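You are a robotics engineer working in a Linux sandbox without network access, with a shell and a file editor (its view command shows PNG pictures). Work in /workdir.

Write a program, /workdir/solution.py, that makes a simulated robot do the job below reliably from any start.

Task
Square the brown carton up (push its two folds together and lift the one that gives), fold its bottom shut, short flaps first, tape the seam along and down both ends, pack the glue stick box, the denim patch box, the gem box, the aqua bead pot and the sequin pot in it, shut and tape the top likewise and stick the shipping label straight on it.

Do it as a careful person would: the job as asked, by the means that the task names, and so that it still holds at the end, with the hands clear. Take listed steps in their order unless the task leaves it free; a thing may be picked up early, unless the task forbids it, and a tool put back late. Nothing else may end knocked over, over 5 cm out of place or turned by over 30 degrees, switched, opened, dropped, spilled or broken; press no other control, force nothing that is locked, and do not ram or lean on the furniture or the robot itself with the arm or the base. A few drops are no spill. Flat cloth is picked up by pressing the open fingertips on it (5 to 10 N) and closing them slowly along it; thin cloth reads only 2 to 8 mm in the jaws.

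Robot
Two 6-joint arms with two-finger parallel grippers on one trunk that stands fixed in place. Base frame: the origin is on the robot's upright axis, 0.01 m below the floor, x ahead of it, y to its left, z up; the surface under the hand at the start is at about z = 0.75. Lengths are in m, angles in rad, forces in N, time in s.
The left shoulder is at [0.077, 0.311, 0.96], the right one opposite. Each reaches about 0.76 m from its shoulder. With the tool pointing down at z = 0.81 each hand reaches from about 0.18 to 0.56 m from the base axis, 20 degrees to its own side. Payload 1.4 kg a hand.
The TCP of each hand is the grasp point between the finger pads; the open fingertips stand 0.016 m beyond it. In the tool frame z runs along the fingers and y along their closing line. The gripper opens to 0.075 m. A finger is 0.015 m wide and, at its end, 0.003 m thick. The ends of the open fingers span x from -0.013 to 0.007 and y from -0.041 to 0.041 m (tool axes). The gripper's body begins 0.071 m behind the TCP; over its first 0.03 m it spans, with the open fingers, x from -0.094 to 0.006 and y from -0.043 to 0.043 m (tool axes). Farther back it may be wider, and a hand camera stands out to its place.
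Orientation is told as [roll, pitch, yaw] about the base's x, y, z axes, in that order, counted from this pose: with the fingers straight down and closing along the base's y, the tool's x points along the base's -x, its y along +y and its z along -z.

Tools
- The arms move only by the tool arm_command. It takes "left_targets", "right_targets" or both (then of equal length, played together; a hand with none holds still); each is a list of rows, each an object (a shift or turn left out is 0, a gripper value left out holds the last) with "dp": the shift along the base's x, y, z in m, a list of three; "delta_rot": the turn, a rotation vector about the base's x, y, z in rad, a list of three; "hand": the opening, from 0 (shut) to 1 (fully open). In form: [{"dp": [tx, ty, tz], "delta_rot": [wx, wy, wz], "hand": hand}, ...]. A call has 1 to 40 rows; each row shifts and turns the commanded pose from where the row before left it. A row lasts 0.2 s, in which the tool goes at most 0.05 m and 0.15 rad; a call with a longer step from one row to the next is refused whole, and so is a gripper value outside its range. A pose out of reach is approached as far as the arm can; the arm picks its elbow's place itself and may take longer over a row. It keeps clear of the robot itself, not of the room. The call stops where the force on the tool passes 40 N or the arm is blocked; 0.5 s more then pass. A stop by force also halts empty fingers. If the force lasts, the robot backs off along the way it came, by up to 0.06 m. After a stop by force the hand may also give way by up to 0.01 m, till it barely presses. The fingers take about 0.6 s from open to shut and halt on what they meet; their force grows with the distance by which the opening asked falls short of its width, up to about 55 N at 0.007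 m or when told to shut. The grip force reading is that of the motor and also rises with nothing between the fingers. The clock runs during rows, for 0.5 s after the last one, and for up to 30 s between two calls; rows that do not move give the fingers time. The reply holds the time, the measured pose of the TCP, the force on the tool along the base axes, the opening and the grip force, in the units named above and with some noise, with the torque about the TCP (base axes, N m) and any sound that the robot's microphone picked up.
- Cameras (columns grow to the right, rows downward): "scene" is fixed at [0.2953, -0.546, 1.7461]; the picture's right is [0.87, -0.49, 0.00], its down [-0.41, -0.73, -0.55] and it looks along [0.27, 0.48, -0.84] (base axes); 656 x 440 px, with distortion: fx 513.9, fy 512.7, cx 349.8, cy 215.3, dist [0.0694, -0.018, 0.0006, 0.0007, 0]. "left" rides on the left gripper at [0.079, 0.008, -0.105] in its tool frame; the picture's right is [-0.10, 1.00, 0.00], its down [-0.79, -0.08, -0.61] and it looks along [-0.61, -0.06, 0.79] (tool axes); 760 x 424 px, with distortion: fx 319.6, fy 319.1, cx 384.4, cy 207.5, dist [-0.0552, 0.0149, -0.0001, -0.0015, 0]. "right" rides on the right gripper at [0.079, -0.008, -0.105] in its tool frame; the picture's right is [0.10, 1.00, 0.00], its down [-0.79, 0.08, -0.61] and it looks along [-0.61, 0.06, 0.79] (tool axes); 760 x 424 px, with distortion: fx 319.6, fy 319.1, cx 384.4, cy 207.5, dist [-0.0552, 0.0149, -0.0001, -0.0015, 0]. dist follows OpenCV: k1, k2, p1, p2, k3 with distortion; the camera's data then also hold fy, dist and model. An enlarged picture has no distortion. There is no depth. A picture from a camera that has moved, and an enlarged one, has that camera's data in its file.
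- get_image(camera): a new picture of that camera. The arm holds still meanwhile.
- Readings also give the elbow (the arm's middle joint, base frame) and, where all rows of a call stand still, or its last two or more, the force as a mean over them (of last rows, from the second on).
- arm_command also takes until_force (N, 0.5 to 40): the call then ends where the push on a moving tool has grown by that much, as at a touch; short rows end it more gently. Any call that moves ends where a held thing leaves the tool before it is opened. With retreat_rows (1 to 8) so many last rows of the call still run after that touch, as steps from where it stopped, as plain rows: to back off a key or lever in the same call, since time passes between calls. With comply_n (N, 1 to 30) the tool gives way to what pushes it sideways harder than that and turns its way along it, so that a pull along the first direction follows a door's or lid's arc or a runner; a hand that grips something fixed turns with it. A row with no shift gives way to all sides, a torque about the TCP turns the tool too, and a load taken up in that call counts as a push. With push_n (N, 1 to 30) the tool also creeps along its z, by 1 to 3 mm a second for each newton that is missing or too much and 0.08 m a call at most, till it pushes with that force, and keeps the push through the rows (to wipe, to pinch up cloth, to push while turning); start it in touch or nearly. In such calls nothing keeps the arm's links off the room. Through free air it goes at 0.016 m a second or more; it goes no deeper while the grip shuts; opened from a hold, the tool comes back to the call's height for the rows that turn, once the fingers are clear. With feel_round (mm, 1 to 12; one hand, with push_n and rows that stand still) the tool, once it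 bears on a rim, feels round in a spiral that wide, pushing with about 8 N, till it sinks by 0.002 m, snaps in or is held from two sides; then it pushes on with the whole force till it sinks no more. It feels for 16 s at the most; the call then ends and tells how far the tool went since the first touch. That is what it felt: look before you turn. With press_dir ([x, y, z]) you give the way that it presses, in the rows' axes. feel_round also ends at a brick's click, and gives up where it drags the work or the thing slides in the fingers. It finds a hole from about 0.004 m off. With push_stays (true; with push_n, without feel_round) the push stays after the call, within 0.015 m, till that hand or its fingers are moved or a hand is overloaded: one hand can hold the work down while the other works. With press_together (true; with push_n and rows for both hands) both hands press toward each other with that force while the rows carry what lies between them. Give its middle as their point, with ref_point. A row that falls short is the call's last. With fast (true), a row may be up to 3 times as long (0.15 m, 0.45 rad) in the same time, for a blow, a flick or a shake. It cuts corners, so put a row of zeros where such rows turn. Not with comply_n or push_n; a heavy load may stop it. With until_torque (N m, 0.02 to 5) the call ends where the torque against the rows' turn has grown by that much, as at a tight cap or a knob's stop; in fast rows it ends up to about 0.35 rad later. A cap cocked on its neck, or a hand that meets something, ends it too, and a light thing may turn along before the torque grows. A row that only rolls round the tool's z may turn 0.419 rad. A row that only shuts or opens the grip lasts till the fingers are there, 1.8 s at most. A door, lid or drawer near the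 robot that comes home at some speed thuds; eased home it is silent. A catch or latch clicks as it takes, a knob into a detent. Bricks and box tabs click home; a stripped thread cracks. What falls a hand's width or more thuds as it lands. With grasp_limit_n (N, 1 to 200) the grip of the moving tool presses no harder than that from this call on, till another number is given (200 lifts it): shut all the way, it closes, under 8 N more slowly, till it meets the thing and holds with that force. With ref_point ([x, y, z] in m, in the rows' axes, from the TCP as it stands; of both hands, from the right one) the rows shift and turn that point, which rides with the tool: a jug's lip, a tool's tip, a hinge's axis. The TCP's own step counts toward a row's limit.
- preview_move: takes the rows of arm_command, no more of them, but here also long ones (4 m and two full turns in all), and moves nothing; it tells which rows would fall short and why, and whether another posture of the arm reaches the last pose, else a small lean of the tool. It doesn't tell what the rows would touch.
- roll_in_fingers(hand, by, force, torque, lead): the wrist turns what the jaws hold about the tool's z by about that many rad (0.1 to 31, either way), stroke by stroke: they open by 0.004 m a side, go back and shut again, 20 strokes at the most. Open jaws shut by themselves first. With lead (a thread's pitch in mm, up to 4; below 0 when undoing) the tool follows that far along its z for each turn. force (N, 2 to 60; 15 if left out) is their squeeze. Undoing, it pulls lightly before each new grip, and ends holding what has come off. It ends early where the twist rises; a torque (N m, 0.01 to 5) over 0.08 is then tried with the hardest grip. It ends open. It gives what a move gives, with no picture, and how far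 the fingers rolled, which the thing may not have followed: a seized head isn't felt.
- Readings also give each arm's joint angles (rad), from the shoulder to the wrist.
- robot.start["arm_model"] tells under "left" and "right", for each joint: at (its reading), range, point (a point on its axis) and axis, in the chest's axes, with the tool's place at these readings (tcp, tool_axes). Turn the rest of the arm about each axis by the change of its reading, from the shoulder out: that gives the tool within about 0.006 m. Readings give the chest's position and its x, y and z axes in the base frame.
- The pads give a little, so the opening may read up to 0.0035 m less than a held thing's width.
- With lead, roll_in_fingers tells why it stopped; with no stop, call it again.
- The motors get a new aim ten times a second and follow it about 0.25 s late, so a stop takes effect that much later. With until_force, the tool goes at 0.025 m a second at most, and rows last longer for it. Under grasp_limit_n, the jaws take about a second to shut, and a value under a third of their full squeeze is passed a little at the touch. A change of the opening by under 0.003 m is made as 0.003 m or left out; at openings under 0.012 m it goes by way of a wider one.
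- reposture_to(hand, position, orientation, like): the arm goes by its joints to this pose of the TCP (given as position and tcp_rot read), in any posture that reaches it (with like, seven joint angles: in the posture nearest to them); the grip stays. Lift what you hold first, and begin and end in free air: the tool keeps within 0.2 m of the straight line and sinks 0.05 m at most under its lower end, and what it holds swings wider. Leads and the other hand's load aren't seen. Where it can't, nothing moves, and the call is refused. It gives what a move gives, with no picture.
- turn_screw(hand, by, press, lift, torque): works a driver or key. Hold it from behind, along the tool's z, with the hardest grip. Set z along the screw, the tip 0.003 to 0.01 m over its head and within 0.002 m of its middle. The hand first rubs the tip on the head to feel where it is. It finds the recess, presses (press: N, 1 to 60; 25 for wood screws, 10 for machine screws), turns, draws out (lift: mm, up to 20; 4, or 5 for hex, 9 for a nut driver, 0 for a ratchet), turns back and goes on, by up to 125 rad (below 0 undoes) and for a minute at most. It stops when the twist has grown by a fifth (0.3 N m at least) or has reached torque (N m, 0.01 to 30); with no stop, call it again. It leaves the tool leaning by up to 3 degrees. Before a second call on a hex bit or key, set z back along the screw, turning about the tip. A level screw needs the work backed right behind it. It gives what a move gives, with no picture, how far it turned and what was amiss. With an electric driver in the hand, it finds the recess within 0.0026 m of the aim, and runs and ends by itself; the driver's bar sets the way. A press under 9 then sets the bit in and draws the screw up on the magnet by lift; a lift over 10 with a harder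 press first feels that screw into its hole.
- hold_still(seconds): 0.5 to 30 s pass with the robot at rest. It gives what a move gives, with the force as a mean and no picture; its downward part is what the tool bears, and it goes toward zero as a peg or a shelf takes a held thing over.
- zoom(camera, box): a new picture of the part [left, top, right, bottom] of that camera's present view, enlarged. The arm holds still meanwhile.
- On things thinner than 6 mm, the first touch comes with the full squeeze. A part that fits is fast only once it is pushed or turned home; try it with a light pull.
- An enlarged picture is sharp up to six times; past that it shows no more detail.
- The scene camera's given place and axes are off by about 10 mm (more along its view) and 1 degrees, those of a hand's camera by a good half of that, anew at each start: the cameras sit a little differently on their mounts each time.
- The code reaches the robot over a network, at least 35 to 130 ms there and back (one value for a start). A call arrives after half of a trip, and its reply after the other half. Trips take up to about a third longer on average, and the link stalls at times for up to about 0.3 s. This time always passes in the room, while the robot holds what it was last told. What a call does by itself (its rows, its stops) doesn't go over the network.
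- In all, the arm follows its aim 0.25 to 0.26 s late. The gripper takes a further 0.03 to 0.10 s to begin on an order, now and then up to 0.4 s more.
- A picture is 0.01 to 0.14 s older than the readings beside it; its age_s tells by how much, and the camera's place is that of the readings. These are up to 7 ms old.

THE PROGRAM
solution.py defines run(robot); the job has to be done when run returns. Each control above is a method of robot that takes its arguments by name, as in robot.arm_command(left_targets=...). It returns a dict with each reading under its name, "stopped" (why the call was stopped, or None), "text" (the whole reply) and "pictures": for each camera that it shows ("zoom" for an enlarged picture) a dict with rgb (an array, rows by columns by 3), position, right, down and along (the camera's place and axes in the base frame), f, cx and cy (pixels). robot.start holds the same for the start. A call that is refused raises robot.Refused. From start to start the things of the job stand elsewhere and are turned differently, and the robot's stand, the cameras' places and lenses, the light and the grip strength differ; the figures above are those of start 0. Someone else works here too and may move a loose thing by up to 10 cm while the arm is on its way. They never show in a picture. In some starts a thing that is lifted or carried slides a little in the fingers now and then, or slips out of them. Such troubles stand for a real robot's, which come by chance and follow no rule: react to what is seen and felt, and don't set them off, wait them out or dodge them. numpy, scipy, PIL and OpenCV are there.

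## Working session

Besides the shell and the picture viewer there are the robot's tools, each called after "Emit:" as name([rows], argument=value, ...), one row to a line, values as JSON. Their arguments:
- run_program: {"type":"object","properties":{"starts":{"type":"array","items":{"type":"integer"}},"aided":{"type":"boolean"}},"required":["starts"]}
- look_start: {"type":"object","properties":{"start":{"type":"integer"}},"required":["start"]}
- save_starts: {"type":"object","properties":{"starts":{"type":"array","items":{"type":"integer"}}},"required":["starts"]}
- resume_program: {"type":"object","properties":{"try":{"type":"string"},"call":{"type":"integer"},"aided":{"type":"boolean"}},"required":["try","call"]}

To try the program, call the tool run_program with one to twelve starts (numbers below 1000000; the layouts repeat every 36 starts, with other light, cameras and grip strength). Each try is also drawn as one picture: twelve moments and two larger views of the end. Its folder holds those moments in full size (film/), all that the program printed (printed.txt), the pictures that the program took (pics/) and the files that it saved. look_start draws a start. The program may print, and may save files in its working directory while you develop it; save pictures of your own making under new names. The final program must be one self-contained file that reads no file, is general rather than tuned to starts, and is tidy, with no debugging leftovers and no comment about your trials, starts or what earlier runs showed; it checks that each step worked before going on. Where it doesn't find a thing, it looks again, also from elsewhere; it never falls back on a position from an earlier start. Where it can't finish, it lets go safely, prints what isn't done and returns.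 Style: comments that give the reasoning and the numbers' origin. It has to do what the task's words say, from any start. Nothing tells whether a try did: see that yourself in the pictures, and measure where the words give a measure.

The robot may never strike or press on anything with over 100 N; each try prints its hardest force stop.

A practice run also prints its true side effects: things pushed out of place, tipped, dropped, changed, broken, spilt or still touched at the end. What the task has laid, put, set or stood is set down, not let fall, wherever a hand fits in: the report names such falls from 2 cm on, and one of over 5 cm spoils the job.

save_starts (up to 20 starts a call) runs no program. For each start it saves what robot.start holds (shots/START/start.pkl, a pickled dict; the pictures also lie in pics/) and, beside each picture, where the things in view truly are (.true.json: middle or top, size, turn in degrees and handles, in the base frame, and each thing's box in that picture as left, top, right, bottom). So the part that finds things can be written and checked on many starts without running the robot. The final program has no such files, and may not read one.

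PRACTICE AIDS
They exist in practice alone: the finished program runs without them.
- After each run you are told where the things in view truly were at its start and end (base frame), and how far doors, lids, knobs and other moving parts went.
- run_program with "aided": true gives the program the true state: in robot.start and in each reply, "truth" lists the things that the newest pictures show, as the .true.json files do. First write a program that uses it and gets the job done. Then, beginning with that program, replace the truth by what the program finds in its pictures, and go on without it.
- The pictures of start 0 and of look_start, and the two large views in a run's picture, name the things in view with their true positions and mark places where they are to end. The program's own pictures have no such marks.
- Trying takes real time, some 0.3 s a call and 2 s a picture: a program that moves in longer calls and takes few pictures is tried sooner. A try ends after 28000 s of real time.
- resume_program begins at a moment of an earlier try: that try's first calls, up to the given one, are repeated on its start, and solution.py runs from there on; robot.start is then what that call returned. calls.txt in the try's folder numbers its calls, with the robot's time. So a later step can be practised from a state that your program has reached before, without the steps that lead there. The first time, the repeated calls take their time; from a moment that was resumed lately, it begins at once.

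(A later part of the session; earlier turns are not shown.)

```bash
cd /workdir && cat dev/k5_bench.py dev/k6_eyes.py dev/vw.py dev/off.py dev/build.py dev/B dev/L
```

```text
# ----------------------------------------------------------------------------
# The bench: what is known about the table, and moves that respect it
# ----------------------------------------------------------------------------
REST = {side: Pose((0.27, -MIRROR[side] * 0.46, 1.02), down(0, 15 * DEG)) for side in SIDES}


class Bench:
    def __init__(self, robot):
        ROOT_SHIFT.update(dict.fromkeys(SIDES, ZERO))
        self.robot, self.arms = robot, Arms(robot)
        self.mounts = {side: read_pose(robot.start, side).inv() @ camera_pose(robot.start["pictures"][side], side) for side in SIDES}
        self.mount_errors = dict.fromkeys(SIDES, Pose())
        self.table, self.carton = 0.75, None
        self.places = {}  # pose of each thing in SHAPES that stands on the table
        # Until the table has been surveyed, all that is low over it or far back counts as taken.
        self.clutter = Boxes.spanning((0.15, 1.2, -1, 1, 0.7, 0.845), (0.56, 1.2, -1, 1, 0.7, 1.05))
        self.load = {side: NO_BALLS for side in SIDES}

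    def view(self, side):
        picture = self.robot.get_image(camera=side)["pictures"][side]
        q = self.arms.joints(side, camera_pose(picture, side) @ self.mounts[side].inv())
        return View(picture, side, q, self.mounts[side] @ self.mount_errors[side])

    def views(self, *sides):
        self.wait(0.5)  # a picture is up to 0.14 s older than its readings, so the arms have to be at rest
        return [self.view(side) for side in sides or SIDES]

    def slab(self):
        return Boxes.spanning((0.15, 1.2, -1, 1, self.table - 0.1, self.table))

    def things(self, names):
        return sum((SHAPES[name].at(self.places[name]) for name in names if name in self.places), Boxes())

    def balls(self, side, pose=None, opening=None):
        q = arm_posture(side, self.arms.aim[side] if pose is None else pose)[0]
        return np.column_stack(arm_balls(side, q, self.arms.width[side] if opening is None else opening, self.load[side]))

    def weigh(self, options, openings, work=None, touched=(), alone=False):
        """Score and plan: the best stroke for each hand in `options` (strokes and their costs), the hands keeping clear of each other.

        `work` lists the carton's boxes step by step. With `alone`, the other hand will be out of the way.
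        """
        steps = range(next(iter(options.values()))[0].shape[1])
        work = [boxes + self.slab() + self.things(touched) for boxes in work or [self.carton.boxes()] * len(steps)]
        avoid = self.clutter + self.things(set(self.places) - set(touched))

        def best(side, others):
            spaces = [Space(side, avoid, work[k], others[k], openings[side], self.load[side]) for k in steps]
            index, score = best_stroke(spaces, *options[side])
            return options[side][0][index], score

        plans = []
        for first in options:
            second = OTHER[first]
            stroke, score = best(first, [NO_BALLS if alone or second in options else self.balls(second)] * len(steps))
            plans.append((score, {first: stroke}))
            if second in options:
                answer, more = best(second, [self.balls(first, pose, openings[first]) for pose in stroke])
                plans[-1] = score + more, {first: stroke, second: answer}
        return min(plans, key=lambda scored: scored[0])

    def decide(self, what, plans):
        score, plan = min(plans, key=lambda scored: scored[0])
        if score >= HOPELESS:
            raise Failed(f"there is no way to {what}")
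        return plan

    def choose(self, what, options, openings, work=None, touched=()):
        return self.decide(what, [self.weigh(options, openings, work, touched)])

    def weigh_hands(self, strokes, cost, opening, work=None, touched=()):
        """Scored plans for work that either hand may do by itself."""
        return [self.weigh({side: (strokes, cost)}, {side: opening}, work, touched, True) for side in SIDES]

    def travel(self, goals, widths=None):
        """Bring the hands to their goals through free air, one after the other."""
        avoid = self.clutter + self.things(self.places) + self.slab() + (self.carton.boxes() if self.carton else Boxes())
        for side, goal in goals.items():
            width = (widths or {}).get(side, self.arms.width[side])
            space = Space(side, Boxes(), Boxes(), self.balls(OTHER[side]), max(width, self.arms.width[side]), self.load[side])
            if OTHER[side] in list(goals)[1:] and space.spare(arm_posture(side, goal)[0]) < 0.01:
                self.rest(OTHER[side])
            space.avoid, space.arm = avoid, self.balls(OTHER[side])
            for _ in range(2):
                stopped = self.arms.move({side: space.route(self.arms.aim[side], goal)}, {side: width})
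                if not stopped and length(self.arms.pose(side).p - goal.p) < 0.01:
                    break
                self.arms.anchor(side)
            if stopped:
                raise Failed(f"the {side} hand was stopped on its way: {stopped}")

    def rest(self, *sides):
        self.travel({side: REST[side] for side in sides or SIDES})

    def wait(self, seconds):
        for part in np.diff(np.linspace(0, seconds, int(seconds // 30) + 2)):
            self.arms.reply = self.robot.hold_still(seconds=float(part))


def step_of(plan, index):
    return {side: stroke[index] for side, stroke in plan.items()}


# Joint angles in degrees, mirrored for the two arms. Between them the views cover the whole table, and
# they show the well-textured back of the room with each joint near both ends of its travel.
SURVEY = DEG * np.array([
    (-40, -10, 95, 65, 75, -60), (-30, 0, 85, 75, 95, -75), (30, 0, 80, 75, 80, -15), (20, 20, 55, 75, 80, -15),
    (25, 10, 65, 75, 95, 55), (25, -5, 95, 70, 80, 60), (5, 0, 105, 70, 20, 55), (-40, 0, 150, 70, 15, 35),
    (-40, -20, 155, -10, 25, -45), (-35, -15, 150, -35, 65, -40), (50, -15, 150, -15, 130, 10),
    (30, 10, 160, -65, 120, -100), (45, -20, 125, 60, 145, -95), (0, -10, 100, 60, 130, 0)])


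def calibrate(bench):
    """Look round with both hands and measure the errors of their readings. Returns the corrected views and the features seen."""
    arms, views = bench.arms, []
    bench.rest()
    for q in SURVEY:
        bench.travel({side: tool_pose(side, q) for side in SIDES}, dict.fromkeys(SIDES, 0))
        views += bench.views()
    errors, features = adjust_bundle(views, bench.mounts)
    for side, error in zip(SIDES, errors):
        arms.offset[side], bench.mount_errors[side], ROOT_SHIFT[side] = error[:6], nudge(error[6:12]), error[12:]
        arms.sent[side] = arms.sent[side].shifted(ROOT_SHIFT[side])
        arms.aim[side] = arms.pose(side)
        for view in views[SIDES.index(side)::2]:
            view.q = view.q + arms.offset[side]
            view.pose = tool_pose(side, view.q) @ bench.mounts[side] @ bench.mount_errors[side]
    return views, features


# ----------------------------------------------------------------------------
# Finding things: colours tell where a thing roughly is, its outline where exactly
# ----------------------------------------------------------------------------
TABLE_RGB = vec(125, 160, 142)  # every camera is balanced so that the table top looks like this
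HIDDEN, MIXED, DARK, WHITE, TABLE, GREEN, BROWN, ORANGE, YELLOW, RED, PINK, PURPLE, BLUE = 2 ** np.arange(13)
# Ranges of hue (degrees), saturation and value.
COLOURS = {DARK: (0, 360, 0, 0.42, 0, 0.45), WHITE: (0, 360, 0, 0.14, 0.55, 9), TABLE: (115, 185, 0.12, 0.4, 0.22, 9),
           GREEN: (95, 180, 0.45, 1, 0.12, 9), BROWN: (17, 48, 0.18, 0.68, 0.15, 9), ORANGE: (19, 48, 0.68, 1, 0.15, 9),
           YELLOW: (42, 64, 0.45, 1, 0.3, 9), RED: (349, 376, 0.35, 1, 0.15, 9), PINK: (314, 349, 0.25, 1, 0.2, 9),
           PURPLE: (258, 314, 0.35, 1, 0.12, 9), BLUE: (195, 250, 0.42, 1, 0.12, 9)}
CARDBOARD = BROWN | ORANGE
PLAN_CELL = 0.005


def pick(image, pixels, default):
    """What an image holds at some pixels; `default` outside it."""
    column, row = np.moveaxis(np.rint(np.clip(pixels, -1, image.shape[1::-1])).astype(int), -1, 0)
    return np.pad(image, [(0, 1)] * 2 + [(0, 0)] * (image.ndim - 2), constant_values=default)[row, column]


def white_balance(views, table):
    """Gains for a camera. The table top is the commonest colour among the less red half of what lies on it."""
    spots = vec(*grid(np.arange(0.33, 0.7, 0.025), np.arange(-0.6, 0.6, 0.025)), table)
    rgb = np.vstack([pick(view.rgb, view.project(spots), 0) for view in views])
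    rgb = rgb[rgb.min(1) > 60]
    tint = np.log(rgb[:, ::2] / rgb[:, 1:2])
    alike = length(tint[tint[:, 0] < np.median(tint[:, 0])][::10, None] - tint) < 0.04
    return TABLE_RGB / np.median(rgb[alike[alike.sum(1).argmax()]], 0)


def silhouette(view, parts):
    """The pixels that convex parts cover, each given by its corners."""
    mask = np.zeros(view.rgb.shape[:2], np.uint8)
    for corners in parts:
        ahead = (corners - view.pose.p) @ view.pose.R[:, 2] - 0.02
        i, j = grid(np.flatnonzero(ahead > 0), np.flatnonzero(ahead <= 0))
        cut = corners[i] + (corners[j] - corners[i]) * (ahead[i] / (ahead[i] - ahead[j]))[:, None]
        if ahead.max() > 0:
            cv2.fillConvexPoly(mask, cv2.convexHull(np.int32(8 * view.project(np.vstack([corners[ahead > 0], cut])))), 1, shift=3)
    return mask > 0


def name_colours(view, gain, balls):
    """Give each pixel one of the COLOURS, or HIDDEN where it shows one of the arms' `balls`."""
    hue, view.saturation, value = cv2.split(cv2.cvtColor(cv2.GaussianBlur(np.float32(view.rgb * gain / 255), (3, 3), 0.6), cv2.COLOR_RGB2HSV))
    view.colours = np.where(value < 0.15, DARK, MIXED)
    for colour, (h0, h1, s0, s1, v0, v1) in COLOURS.items():
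        view.colours[((hue - h0) % 360 <= h1 - h0) & (view.saturation >= s0) & (view.saturation <= s1) & (value >= v0) & (value <= v1)] = colour
    around = unit(vec(*grid(*[(-1, 0, 1)] * 3)))
    view.colours[silhouette(view, balls[:, None, :3] + 1.25 * balls[:, None, 3:] * around)] = HIDDEN


def colours_beside(view, others):
    """A view's colours, with the boxes `others` blanked out."""
    return np.where(silhouette(view, Boxes(others.pose, others.half + 0.004).corners()), HIDDEN, view.colours)


def agreement(views, colours, points, wanted):
    """From -1 to 1: how far the views agree that the points show one of the `wanted` colours."""
    seen = np.array([pick(image, view.project(points), HIDDEN) for view, image in zip(views, colours)])
    weight = (seen != HIDDEN) * np.array([0.1 + unit(view.pose.p - points)[..., 2] ** 4 for view in views])
    return (weight * np.where(seen & wanted, 1, -1)).sum(0) / (weight.sum(0) + 0.1)


def search(views, pattern, near, reach, turns, others=Boxes()):
    """The pose, shifted from `near` along the table and turned by one of `turns`, at which a pattern matches best.

    A pattern lists groups of points, each with the colours that it should show.
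    """
    colours, steps = [colours_beside(view, others) for view in views], np.arange(-reach, reach, PLAN_CELL)
    cells, scores = near.p + vec(steps[:, None], steps, 0), np.zeros((len(turns), len(steps), len(steps)), np.float32)
    for points, wanted in pattern:
        points = apply(near.R, points)
        size, levels = int(length(points[:, :2]).max() / PLAN_CELL) + 2, np.rint(points[:, 2] / 0.025)
        for level in np.unique(levels):
            layer = points[levels == level]
            shown = np.float32(agreement(views, colours, cells + layer[:, 2].mean() * EZ, wanted))
            for score, turn in zip(scores, turns):
                stencil = np.zeros((2 * size + 1,) * 2, np.float32)
                np.add.at(stencil, tuple(size + np.rint(apply(rot(EZ, turn), layer).T[:2] / PLAN_CELL).astype(int)), 1 / len(points))
                score += cv2.filter2D(shown, -1, stencil, borderType=cv2.BORDER_CONSTANT)
    turn, *cell = np.unravel_index(ndimage.gaussian_filter(scores, 0.7).argmax(), scores.shape)
    return Pose(cells[tuple(cell)], rot(EZ, turns[turn]) @ near.R)


def outline(view, parts):
    """Points every few pixels along the outline of convex parts, as shares between two corners, and its outward normals."""
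    pixels, (count, each, _) = view.project(parts), parts.shape
    hulls = [each * k + cv2.convexHull(np.float32(pixels[k]), returnPoints=False).ravel() for k in range(count)]
    first, second = np.concatenate(hulls), np.concatenate([np.roll(hull, -1) for hull in hulls])
    corners, pixels = parts.reshape(-1, 3), pixels.reshape(-1, 2)
    ahead = (corners - view.pose.p) @ view.pose.R[:, 2] > 0.02
    samples = np.minimum(length(pixels[second] - pixels[first]) / 6 + 0.6, 60).astype(int) * (ahead[first] & ahead[second])
    share = np.concatenate([(np.arange(n) + 0.5) / max(n, 1) for n in samples])[:, None]
    first, second = np.repeat(first, samples), np.repeat(second, samples)
    normal = unit(pixels[second] - pixels[first])[:, ::-1] * (1, -1)
    at = view.project(corners[first] * (1 - share) + corners[second] * share)
    keep = ~pick(silhouette(view, parts), at[:, None] + normal[:, None] * vec(2, 5)[:, None], True).any(1)
    return first[keep], second[keep], share[keep], at[keep], normal[keep]


def fit_outline(views, model, spread, inside, outside, others=Boxes(), reaches=(20, 12, 7, 4, 4)):
    """The parameters for which the outline of the parts `model(parameters)` runs between `inside` and `outside` colours.

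    Each is expected within about its `spread` of zero. Also returns the share of the outline in sight that fits.
    """
    colours, spread = [colours_beside(view, others) for view in views], np.asarray(spread, float)
    x = np.zeros(len(spread))
    for reach in reaches:  # pixels
        parts = np.array([model(x + step) for step in np.vstack([0 * x, 1e-3 * np.diag(spread)])])
        corners, steps = parts.reshape(len(parts), -1, 3), np.arange(-reach - 3, reach + 4)
        slopes, misses = [], []
        for view, image in zip(views, colours):
            first, second, share, at, normal = outline(view, parts[0])
            seen = pick(image, at[:, None] + normal[:, None] * steps[:, None], HIDDEN)
            runs = [np.lib.stride_tricks.sliding_window_view(seen & wanted > 0, 3, 1).sum(-1) for wanted in (inside, outside)]
            edge = np.where(np.minimum(runs[0][:, :-4], runs[1][:, 4:]) >= 2, runs[0][:, :-4] + runs[1][:, 4:], -9)
            nearest = (edge - np.abs(steps[3:-3]) / reach).argmax(1)[:, None] - reach
            vote = 4.0**edge * (np.abs(steps[3:-3] - nearest) <= 2)
            miss = np.where(edge.max(1) > 0, vote @ steps[3:-3] / vote.sum(1), 1e3)
            moved = dot(view.project(corners[1:, first] * (1 - share) + corners[1:, second] * share) - at, normal)
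            in_sight = (seen[:, reach:reach + 7] != HIDDEN).all(1) | (miss < reach)
            slopes.append(1e3 * moved.T[in_sight])
            misses.append(miss[in_sight])
        slope, miss, step = np.vstack(slopes), np.concatenate(misses), 0 * x
        for tolerance in np.geomspace(reach, max(reach / 4, 1.5), 5):
            # Neighbouring points err alike, so about ten of them count as one.
            weighted = slope.T * 0.1 / (1 + ((miss - slope @ step) / tolerance) ** 2) ** 2
            step = np.linalg.solve(weighted @ slope + np.eye(len(x)), weighted @ miss - x / spread)
        x = x + step * spread
    return x, (np.abs(miss - slope @ step) < 3).sum() / (len(miss) + 10)


def fit_place(views, parts, near, inside, outside, others=Boxes(), height=0.0003):
    """The pose of a rigid thing that stands on a level surface, which is known within `height`, and how well it fits."""
    def place(x):
        return near.shifted(x[:3]).turned(x[3] * EZ)

    x, quality = fit_outline(views, lambda x: place(x) @ parts, (0.02, 0.02, height, 0.2), inside, outside, others)
    return place(x), quality


def ring(radius, z):
    angles = np.arange(24) * 15 * DEG
    return vec(radius * np.cos(angles), radius * np.sin(angles), np.reshape(z, (-1, 1))).reshape(-1, 3)


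def border(long, wide, z):
    square = ring(1, 0)[:, :2]
    return vec(*(square / np.abs(square).max(1, keepdims=True) * (long / 2, wide / 2)).T, z)
exec(open('/workdir/dev/off.py').read())
import time
_src=open('/workdir/dev/devlib.py').read()
exec(_src[_src.index('def true_flat'):_src.index('OFFSETS =')]); exec(_src[_src.index('def plain'):_src.index('class DevBench')])
log=print
class TR:
    def __init__(s,truth,table): s.truth=truth; s.seen=set(truth); s.table=table
def bench_at(n,s,call=None):
    S=pickle.load(open(rundir(n,s)+'/states.pkl','rb')); b=bench0(); vars(b).update(unplain(S[max(k for k in S if call is None or k<=call)])); return b
def run_views(n,s,sel=None):
    d=rundir(n,s); L=pickle.load(open(d+'/views.pkl','rb')); H=hist(n,s); b=bench_at(n,s)
    shots=[h for h in H if h['call'] in('get_image','zoom')]
    fs=sorted(glob.glob(d+'/pics/*.png'),key=lambda f:int(os.path.basename(f).split('_')[0]))[-len(shots):]
    F={h['n']:(f,h) for h,f in zip(shots,fs)}; V=[]
    off=H[-1]['offset']; ROOT_SHIFT.update(H[-1].get('root',{}))
    if int(n)==59:
        E,b.features=pickle.load(open(f'/workdir/dev/cal/cal{s}.pkl','rb')); off={}
        for k,x in zip(SIDES,E): off[k],b.mount_errors[k],ROOT_SHIFT[k]=x[:6],nudge(x[6:12]),x[12:]
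    run_views.bench=b
    for e in L:
        if sel and not sel(e): continue
        f,h=F[e['n']]; k=e['side']
        v=View(loadpic(f),k,e['q']+off[k]-h['offset'][k],b.mounts[k]@b.mount_errors[k]); v.e=e; v.file=f; V.append(v)
    return V
def survey_truth(V):
    T={}
    for v in V: T.update(v.e['truth'])
    z=np.mean([T[k]['foot_top_z'][0] for k in ('order board','label feeder') if k in T]+[T['gem box']['centre'][2]-0.021,T['shipping label']['centre'][2]-0.0753,T['brown carton back wall']['centre'][2]-0.0115])
    r=TR(T,z); return z,true_carton(r),{k:true_place(r,k) for k in SHAPES}
def draw(v,boxes,col=(255,0,255),im=None,k=1):
    im=v.rgb.copy() if im is None else im
    for c in v.project(boxes.corners()):
        for i in range(8):
            for j in (1,2,4):
                if not i&j and np.abs(c[[i,i|j]]).max()<5000: cv2.line(im,*[tuple(np.int32(((c[m]+.5)*k-.5)*16)) for m in (i,i|j)],col,1,cv2.LINE_AA,4)
    return im
def ortho(V,frame,x,y,res,pick='median'):
    P=frame@vec(np.arange(*x,res)[::-1,None],np.arange(*y,res)[None,::-1],0); out=[]
    for v in V:
        px=v.project(P).astype(np.float32); im=cv2.remap(v.rgb,px,None,cv2.INTER_LINEAR).astype(np.float32)
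        u,w=px[...,0],px[...,1]; ok=(u>1)&(u<758)&(w>1)&(w<400)&(w<165+1.5*np.abs(u-385))&(unit(v.pose.p-P)@frame.R[:,2]>0.6); im[~ok]=np.nan; out.append(im)
    import warnings; warnings.simplefilter('ignore')
    return np.nan_to_num(np.nanmedian(out,0)).astype(np.uint8)
exec(open('/workdir/dev/util.py').read())
class FakeArms:
    aim=dict(REST); width={s:0.0 for s in SIDES}
def bench0(table=0.74):
    b=object.__new__(Bench); b.arms=FakeArms(); b.table=table; b.places={}; b.clutter=Boxes(); b.load={s:NO_BALLS for s in SIDES}; return b
def put(b,x,y,R,flaps=np.zeros((2,4))):
    c=Carton(Pose(),np.pi/2,flaps); c=c.changed(Pose((x,y,0),R)@c.middle.inv())
    b.carton=c.changed(c.pose.shifted((b.table-c.boxes().corners()[...,2].min())*EZ)); return b.carton
def standR(yaw,up): return rot(EZ,yaw*DEG)@rot(EY,np.pi/2 if up==BOTTOM else -np.pi/2)
def known(s):
    K={}
    for f in glob.glob(f'/workdir/shots/{s%36}/pics/*.true.json'):
        d=json.load(open(f))
        for t in (d if isinstance(d,list) else d.get('things',d)): K[t['name']]=t
    return K
import sys,glob,pickle,json,os
exp=sys.argv[1]
src=''.join(open(f).read() for f in sorted(glob.glob('/workdir/dev/k[0-9]*.py')))
res=None;n=0;sc=None
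START=int(sys.argv[2]); KNOWN={}
for f in glob.glob(f'/workdir/shots/{START%36}/pics/*.true.json'):
    d=json.load(open(f))
    for t in (d if isinstance(d,list) else d.get('things',d)): KNOWN[t['name']]=t
for f in glob.glob(f'/workdir/runs/019_start{START}/hist.pkl'):
    for h in pickle.load(open(f,'rb')):
        for t in h.get('truth') or []: KNOWN[t['name']]=t
TABLE=KNOWN['glue stick box']['foot_top_z'][0]-0.008
if len(sys.argv)>3:
    d=glob.glob(f'/workdir/runs/{int(sys.argv[3]):03d}_start{START}*')[0]; n=int(sys.argv[4])
    H=[h for h in pickle.load(open(d+'/hist.pkl','rb')) if h['n']<=n]
    truth={}
    for h in H:
        for t in h.get('truth') or []: truth[t['name']]=t
    rep=[h for h in H if 'left_position' in h][-1]
    st=pickle.load(open(d+'/states.pkl','rb')).get(n)
    res=pickle.dumps({**{k:H[-1][k] for k in ('aim','sent','going','trim','push','wanted','offset','width','point','burden','root') if k in H[-1]},'reply':rep,'truth':truth,'state':st})
    s=int(os.path.basename(d).split('start')[1].split('_')[0])
    f=d+'/pics/000_scene.json'
    sc=json.load(open(f if os.path.exists(f) else f'/workdir/shots/{s}/pics/000_scene.json'))
    print('resume',os.path.basename(d),n)
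src+=f"\nRESUME={res!r}\nRESUME_N={n}\nSCENE0={sc!r}\nSTART={START}\nKNOWN={KNOWN!r}\nTABLE={TABLE}\n"+open('/workdir/dev/devlib.py').read()+'\n'+''.join(open('/workdir/dev/'+e).read() for e in exp.split(','))
open('/workdir/solution.py','w').write(src)
compile(src,'solution.py','exec')
#!/bin/bash
# B exp start   |  B exp start runnumber call
cd /workdir; python3 dev/build.py $1 $2 $3 $4 && python3 dev/dry.py $2
#!/bin/bash
# show logs of newest run(s) + montage of the last (or S=start)
cd /workdir; n=$(ls runs | tail -1 | cut -c1-3); for d in $(ls -d runs/${n}_start${S:-*}); do echo $d; cut -c1-${W:-330} $d/log.txt | grep -E "${G:-.}" | tail -${N:-60} | sed -E "s/ arm_ t=[0-9.]+//; s/ +/ /g; s/\[ /[/g; s/ (bb|fb|lb|rb)=90//g; s/ t90//; s/ W=90\.[0-9]//"; done; python3 dev/mont.py $(basename $d) "${1:-}" ${2:-3} ${3:-520}
```

```bash
cd /workdir && cat dev/devlib.py dev/e1.py
```

```text
# ---- dev harness ----
import pickle, time, json, traceback
np.set_printoptions(precision=3, suppress=True, linewidth=220)
CACHED = False; VIEWLOG = []; TAG = ['']
_LOG = open('log.txt', 'w')
def log(*a):
    print(*a, file=_LOG); _LOG.flush()
_SKIP = ('left_', 'right_', 'chest', 't:', 'left joints allow', 'right joints allow', 'taken', 'stops so far')
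class Spy:
    saved = None
    def __init__(self, robot, n0=0):
        self._r = robot; self.start = robot.start; self.Refused = robot.Refused; self.n = n0
        self._c = None; self.wall = 2; self.truth = {}; self.arms = None; self.hist = []; self.seen = set(); self.state_fn = None; self.states = {}
        self._note(robot.start)
    def _note(self, r):
        self.seen = set()
        for t in r.get('truth') or []:
            self.truth[t['name']] = t; self.seen.add(t['name'])
    @property
    def table(self): return np.mean([self.truth[k]['foot_top_z'][0] for k in ('order board', 'label feeder') if k in self.truth] or [TABLE])
    def carton(self):
        T = self.truth
        s = ''
        if 'brown carton' in self.seen:
            c = T['brown carton']; s = f"C{c['centre']} y{c['yaw']:.0f} t{c['tilt']}"
        elif 'brown carton inside' in self.seen:
            c = T['brown carton inside']; s = f"I{c['top']} y{c['yaw']:.0f}"
        wall = None
        for k in sorted(self.seen):
            if 'now' in T[k]:
                if k.endswith('wall'): wall = 180 - T[k]['now'] if 'back' in k else T[k]['now']
                elif abs(T[k]['now']) > 2.9: s += ' ' + ''.join(w[0] for w in k.split()[2:4]) + f"={T[k]['now']:.0f}"
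        if wall is not None: s += f' W={wall:.1f}'; self.wall = wall
        return s
    def __getattr__(self, name):
        f = getattr(self._r, name)
        def g(**k):
            if self.state_fn: self.states[self.n] = self.state_fn()
            r = f(**k); self.n += 1; self._note(r)
            rec = {a: b for a, b in r.items() if a != 'pictures'}; rec['n'] = self.n; rec['call'] = name
            if self.arms:
                rec['aim'] = {s: (p.p, p.R) for s, p in self.arms.aim.items()}; rec['sent'] = {s: (p.p, p.R) for s, p in self.arms.sent.items()}
                rec['push'] = dict(self.arms.push); rec['wanted'] = dict(self.arms.wanted); rec['going'] = dict(self.arms.going); rec['trim'] = dict(self.arms.trim); rec['offset'] = dict(self.arms.offset); rec['width'] = dict(self.arms.width); rec['point'] = dict(self.arms.point); rec['burden'] = dict(self.arms.burden); rec['root'] = dict(ROOT_SHIFT)
            self.hist.append(rec)
            s = f"#{self.n} {name[:4]}"
            if name in ('get_image', 'zoom'):
                c = self.carton()
                if c == self._c or not c: return r
                s += ' ' + k['camera'] + ' ' + c; self._c = c
            if 'left_position' in r:
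                s += f" t={r['t']}"
                for side in SIDES:
                    if side + '_targets' in k or k.get('hand') == side or name == 'hold_still':
                        P = read_pose(r, side)
                        if self.arms:
                            keep = self.arms.reply; self.arms.reply = r; P = self.arms.pose(side); self.arms.reply = keep
                        s += f" | {side[0].upper()}{P.p}"
                        if self.arms:
                            A = self.arms.aim[side]
                            s += f" e{np.round((P.p - A.p) * 1000).astype(int)} r{np.round(rotvec(P.R @ A.R.T) / DEG).astype(int)}"
                        s += f" F{np.round(r.get(side + '_mean force', r[side + '_ft_force'])).astype(int)} w{r[side + '_gripper_width'] * 1000:.1f}"
                c = self.carton()
                if c != getattr(self, '_c', None): s += ' ' + c
                self._c = c
            ex = [l for l in r['text'].split('\n') if not l.startswith(_SKIP) and 'times; it has' not in l]
            if ex: s += '  !! ' + ' / '.join(ex)
            log(s)
            return r
        return g
    def save(self):
        if self.state_fn: self.states[self.n] = self.state_fn()
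        pickle.dump(self.hist, open('hist.pkl', 'wb')); pickle.dump(self.states, open('states.pkl', 'wb')); pickle.dump(VIEWLOG, open('views.pkl', 'wb'))

def true_flat(robot):
    """frame: x toward top flaps, y to left; origin at left fold, on the table"""
    c = robot.truth['brown carton inside']
    return planar(*c['top'][:2], robot.table, (c['yaw'] + 90) * DEG) @ Pose((0.0448, 0.12, 0))
WALLN = ('front', 'right', 'back', 'left')
def true_carton(robot, guess=None):
    T = robot.truth
    if guess is None: guess = Carton(true_flat(robot) @ Pose((0, -0.12, CARD)))
    def make(x): return Carton(Pose(guess.pose.p + x[:3], rot(x[3:6]) @ guess.pose.R), guess.corner + x[6], flaps)
    flaps = guess.flaps.copy()
    for e, en in enumerate(('bottom', 'top')):
        for w, wn in enumerate(WALLN):
            if f'brown carton {wn} {en} flap' in robot.seen: flaps[e, w] = T[f'brown carton {wn} {en} flap']['now'] * DEG
    names = ['brown carton'] + [f'brown carton {w} wall' for w in WALLN[1:]] + [f'brown carton {w} {e} flap' for e in ('bottom', 'top') for w in WALLN]
    def f(x):
        c = make(x); p = c.boxes().pose.p
        r = [p[i] - T[n]['centre'] for i, n in enumerate(names) if n in robot.seen]
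        if 'brown carton inside' in robot.seen: r.append(c.pose @ (-0.0448, 0, 0.085) - T['brown carton inside']['top'])
        return np.r_[np.ravel(r), x * 0.002]
    o = least_squares(f, np.zeros(7))
    if np.abs(o.fun).max() > 0.003: log('true_carton residual', np.abs(o.fun).max())
    return make(o.x)
def true_gun(robot):
    t = robot.truth['red tape gun']
    return planar(*t['handles'][0][:2], robot.table, t['yaw'] * DEG) @ Pose((0.1235, 0.027, 0))
OFFSETS = {28: {'left': [1.51, 0.02, 0.05, -2.63, 1.3, -3.61], 'right': [-0.57, 0.18, 0.1, -0.55, 1.24, 2.26]}, 35: {'left': [-0.66, 0.1, 0.13, 3.26, 0.83, 0.87], 'right': [-0.1, -0.04, 0.42, 0.59, -3.59, -0.52]}}
def peek(robot, at, size=0.3):
    """zoom the scene camera on a place"""
    c = SCENE0 or robot.start['pictures']['scene']
    d = np.asarray(at) - c['position']; z = d @ c['along']
    u, v = c['cx'] + c['f'] * (d @ c['right']) / z, c['cy'] + c['f'] * (d @ c['down']) / z
    h = c['f'] * size / z
    return robot.zoom(camera='scene', box=[int(max(0, u - h)), int(max(0, v - h * .67)), int(min(656, u + h)), int(min(440, v + h * .67))])

def run(robot):
    t0 = time.time()
    spy = Spy(robot, RESUME_N)
    arms = Arms(spy) if 'left_position' in spy.start else None
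    if RESUME:
        h = pickle.loads(RESUME)
        spy.start = {**h['reply'], **spy.start}
        spy.truth = {**h['truth'], **spy.truth}; ROOT_SHIFT.update(h.get('root', {}))
        arms = Arms(spy)
        arms.aim = {s: Pose(*a) for s, a in h['aim'].items()}
        arms.sent = {s: Pose(*a) for s, a in h['sent'].items()}; arms.going = h['going']; arms.push = h['push']; arms.wanted = h['wanted']; arms.trim = h['trim']; arms.offset = h['offset']; arms.width = h['width']; arms.point = h.get('point', arms.point); arms.burden = h.get('burden', arms.burden)
        if h['reply'].get('stopped'): [arms.resync(s) for s in SIDES]
        spy.saved = h.get('state')
    spy.arms = arms
    if START in OFFSETS and not RESUME and CACHED:
        arms.offset = {s: np.array(OFFSETS[START][s]) * DEG for s in SIDES}; [arms.resync(s) for s in SIDES]
    try:
        experiment(spy, arms)
    except Exception:
        log(traceback.format_exc()); print([l.strip()[:150] for l in traceback.format_exc().split('\n') if l.strip() and '^^' not in l and 'File' not in l][2:][-4:])
    spy.save()
    log('real time', round(time.time() - t0))

def describe(R):
    return f"z{np.round(R[:,2],2)} cam{np.round(R[:,0],2)}"
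CAM = {LEFT: (vec(0.079, 0.008, -0.105), axes(vec(-0.61, -0.06, 0.79), vec(-0.1, 1, 0))), RIGHT: (vec(0.079, -0.008, -0.105), axes(vec(-0.61, 0.06, 0.79), vec(0.1, 1, 0)))}
def hand_peek(robot, A, side, at, size=0.08):
    d = (A.pose(side) @ Pose(*CAM[side])).inv() @ at
    u, v, h = 380 + 320 * d[0] / d[2], 212 + 320 * d[1] / d[2], 320 * size / abs(d[2])
    u, v = np.clip(u, 20, 740), np.clip(v, 20, 404)
    return robot.zoom(camera=side, box=[int(max(0, u - h)), int(max(0, v - h * .56)), int(min(760, u + h)), int(min(424, v + h * .56))])

ISDRY = 'DRY' in globals()
def plain(o):
    if type(o).__name__ in ('Pose', 'Boxes', 'Carton', 'Mount', 'Lens'): return ('OBJ', type(o).__name__, plain(vars(o)))
    if isinstance(o, dict): return {k: plain(v) for k, v in o.items()}
    if isinstance(o, (list, tuple)): return type(o)(plain(v) for v in o)
    if isinstance(o, np.ndarray): return np.array(o)
    return o
def unplain(o):
    if isinstance(o, tuple) and len(o) == 3 and isinstance(o[0], str) and o[0] == 'OBJ':
        x = object.__new__(globals()[o[1]]); vars(x).update(unplain(o[2])); return x
    if isinstance(o, dict): return {k: unplain(v) for k, v in o.items()}
    if isinstance(o, (list, tuple)): return type(o)(unplain(v) for v in o)
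    return o
def true_place(robot, name):
    T = robot.truth; z = robot.table
    if name == GUN: return true_gun(robot)
    if name == FEEDER: t = T['shipping label']; return planar(*t['centre'][:2], z, (t['yaw'] + 90) * DEG) @ Pose((0.027, 0, 0))
    if name == BOARD:
        if 'order board' in T: t = T['order board']; return planar(*t['centre'][:2], z, (t['yaw'] + 90) * DEG)
        return planar(*np.mean([KNOWN[n]['centre'][:2] for n in ('denim patch box', 'gem box') if n in KNOWN], 0), z, (KNOWN['glue stick box']['yaw'] + 90) * DEG)
    t = T[name]; return planar(*t['centre'][:2], t['foot_top_z'][0], t['yaw'] * DEG)
class DevBench(Bench):
    def __init__(self, robot, arms):
        if getattr(robot, 'saved', None): self.robot = robot; vars(self).update(unplain(robot.saved))
        else: Bench.__init__(self, robot)
        self.arms = arms
        robot.state_fn = lambda: plain({k: v for k, v in vars(self).items() if k not in ('robot', 'arms', 'eyes')})
    def view(self, side):
        v = Bench.view(self, side); r = self.robot
        VIEWLOG.append(dict(n=r.n, tag=TAG[0], side=side, q=v.q, pose=plain(v.pose), truth={k: r.truth[k] for k in r.seen}, opening={s: self.arms.opening(s) for s in SIDES}, other=self.arms.joints(OTHER[side])))
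        return v
    def take_truth(self):
            robot = self.robot
            self.table = robot.table
            self.places = {n: true_place(robot, n) for n in SHAPES if n in robot.truth or n in (FEEDER, BOARD) or (n == GUN and 'red tape gun' in robot.truth)}
            x = robot.truth['shipping label']['centre'][0]
            self.clutter = Boxes.spanning((x + 0.04, x + 0.3, -0.2, 0.3, self.table, self.table + 0.27))
            robot.seen = set(robot.truth); self.carton = true_carton(robot)
    def decide(self, what, plans):
        log('>', what, 'scores', sorted(round(float(p[0]), 2) for p in plans)[:3])
        plan = Bench.decide(self, what, plans)
        for side, s in (plan if isinstance(plan, dict) else plan[0]).items(): log('>    ', side, 'margin', margin(side, s).min().round(2), describe(s.R[0]), '->', describe(s.R[-1]))
        return plan
    def see_carton(self, size=0.28):
        if ISDRY: return
        peek(self.robot, self.carton.middle.p, size)
        was = self.carton; self.carton = true_carton(self.robot, was); d = was.middle.inv() @ self.carton.middle
        log('  carton', self.carton.middle.p, 'moved', np.round(1000 * (self.carton.middle.p - was.middle.p)), np.round(was.middle.turn_to(self.carton.middle) / DEG), 'corner', round(self.carton.corner / DEG, 1), np.round(self.carton.flaps / DEG).astype(int).tolist())
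def standing(x, y, yaw, up):
    """middle pose; yaw = heading of the long side's normal"""
    return Pose((x, y, 0), rot(EZ, yaw) @ rot(EY, np.pi / 2 if up == BOTTOM else -np.pi / 2))
def experiment(robot,A):
    b=DevBench(robot,A); t=time.time()
    V,pts=calibrate(b)
    log('>',len(pts),{s:(A.offset[s]/DEG).round(2).tolist() for s in SIDES},[(b.mount_errors[s].p*1000).round(1) for s in SIDES])
    pickle.dump(pts,open('points.pkl','wb'))
    b.wait(0.5)
    import os; log('> cpus',os.cpu_count(),time.process_time())
```

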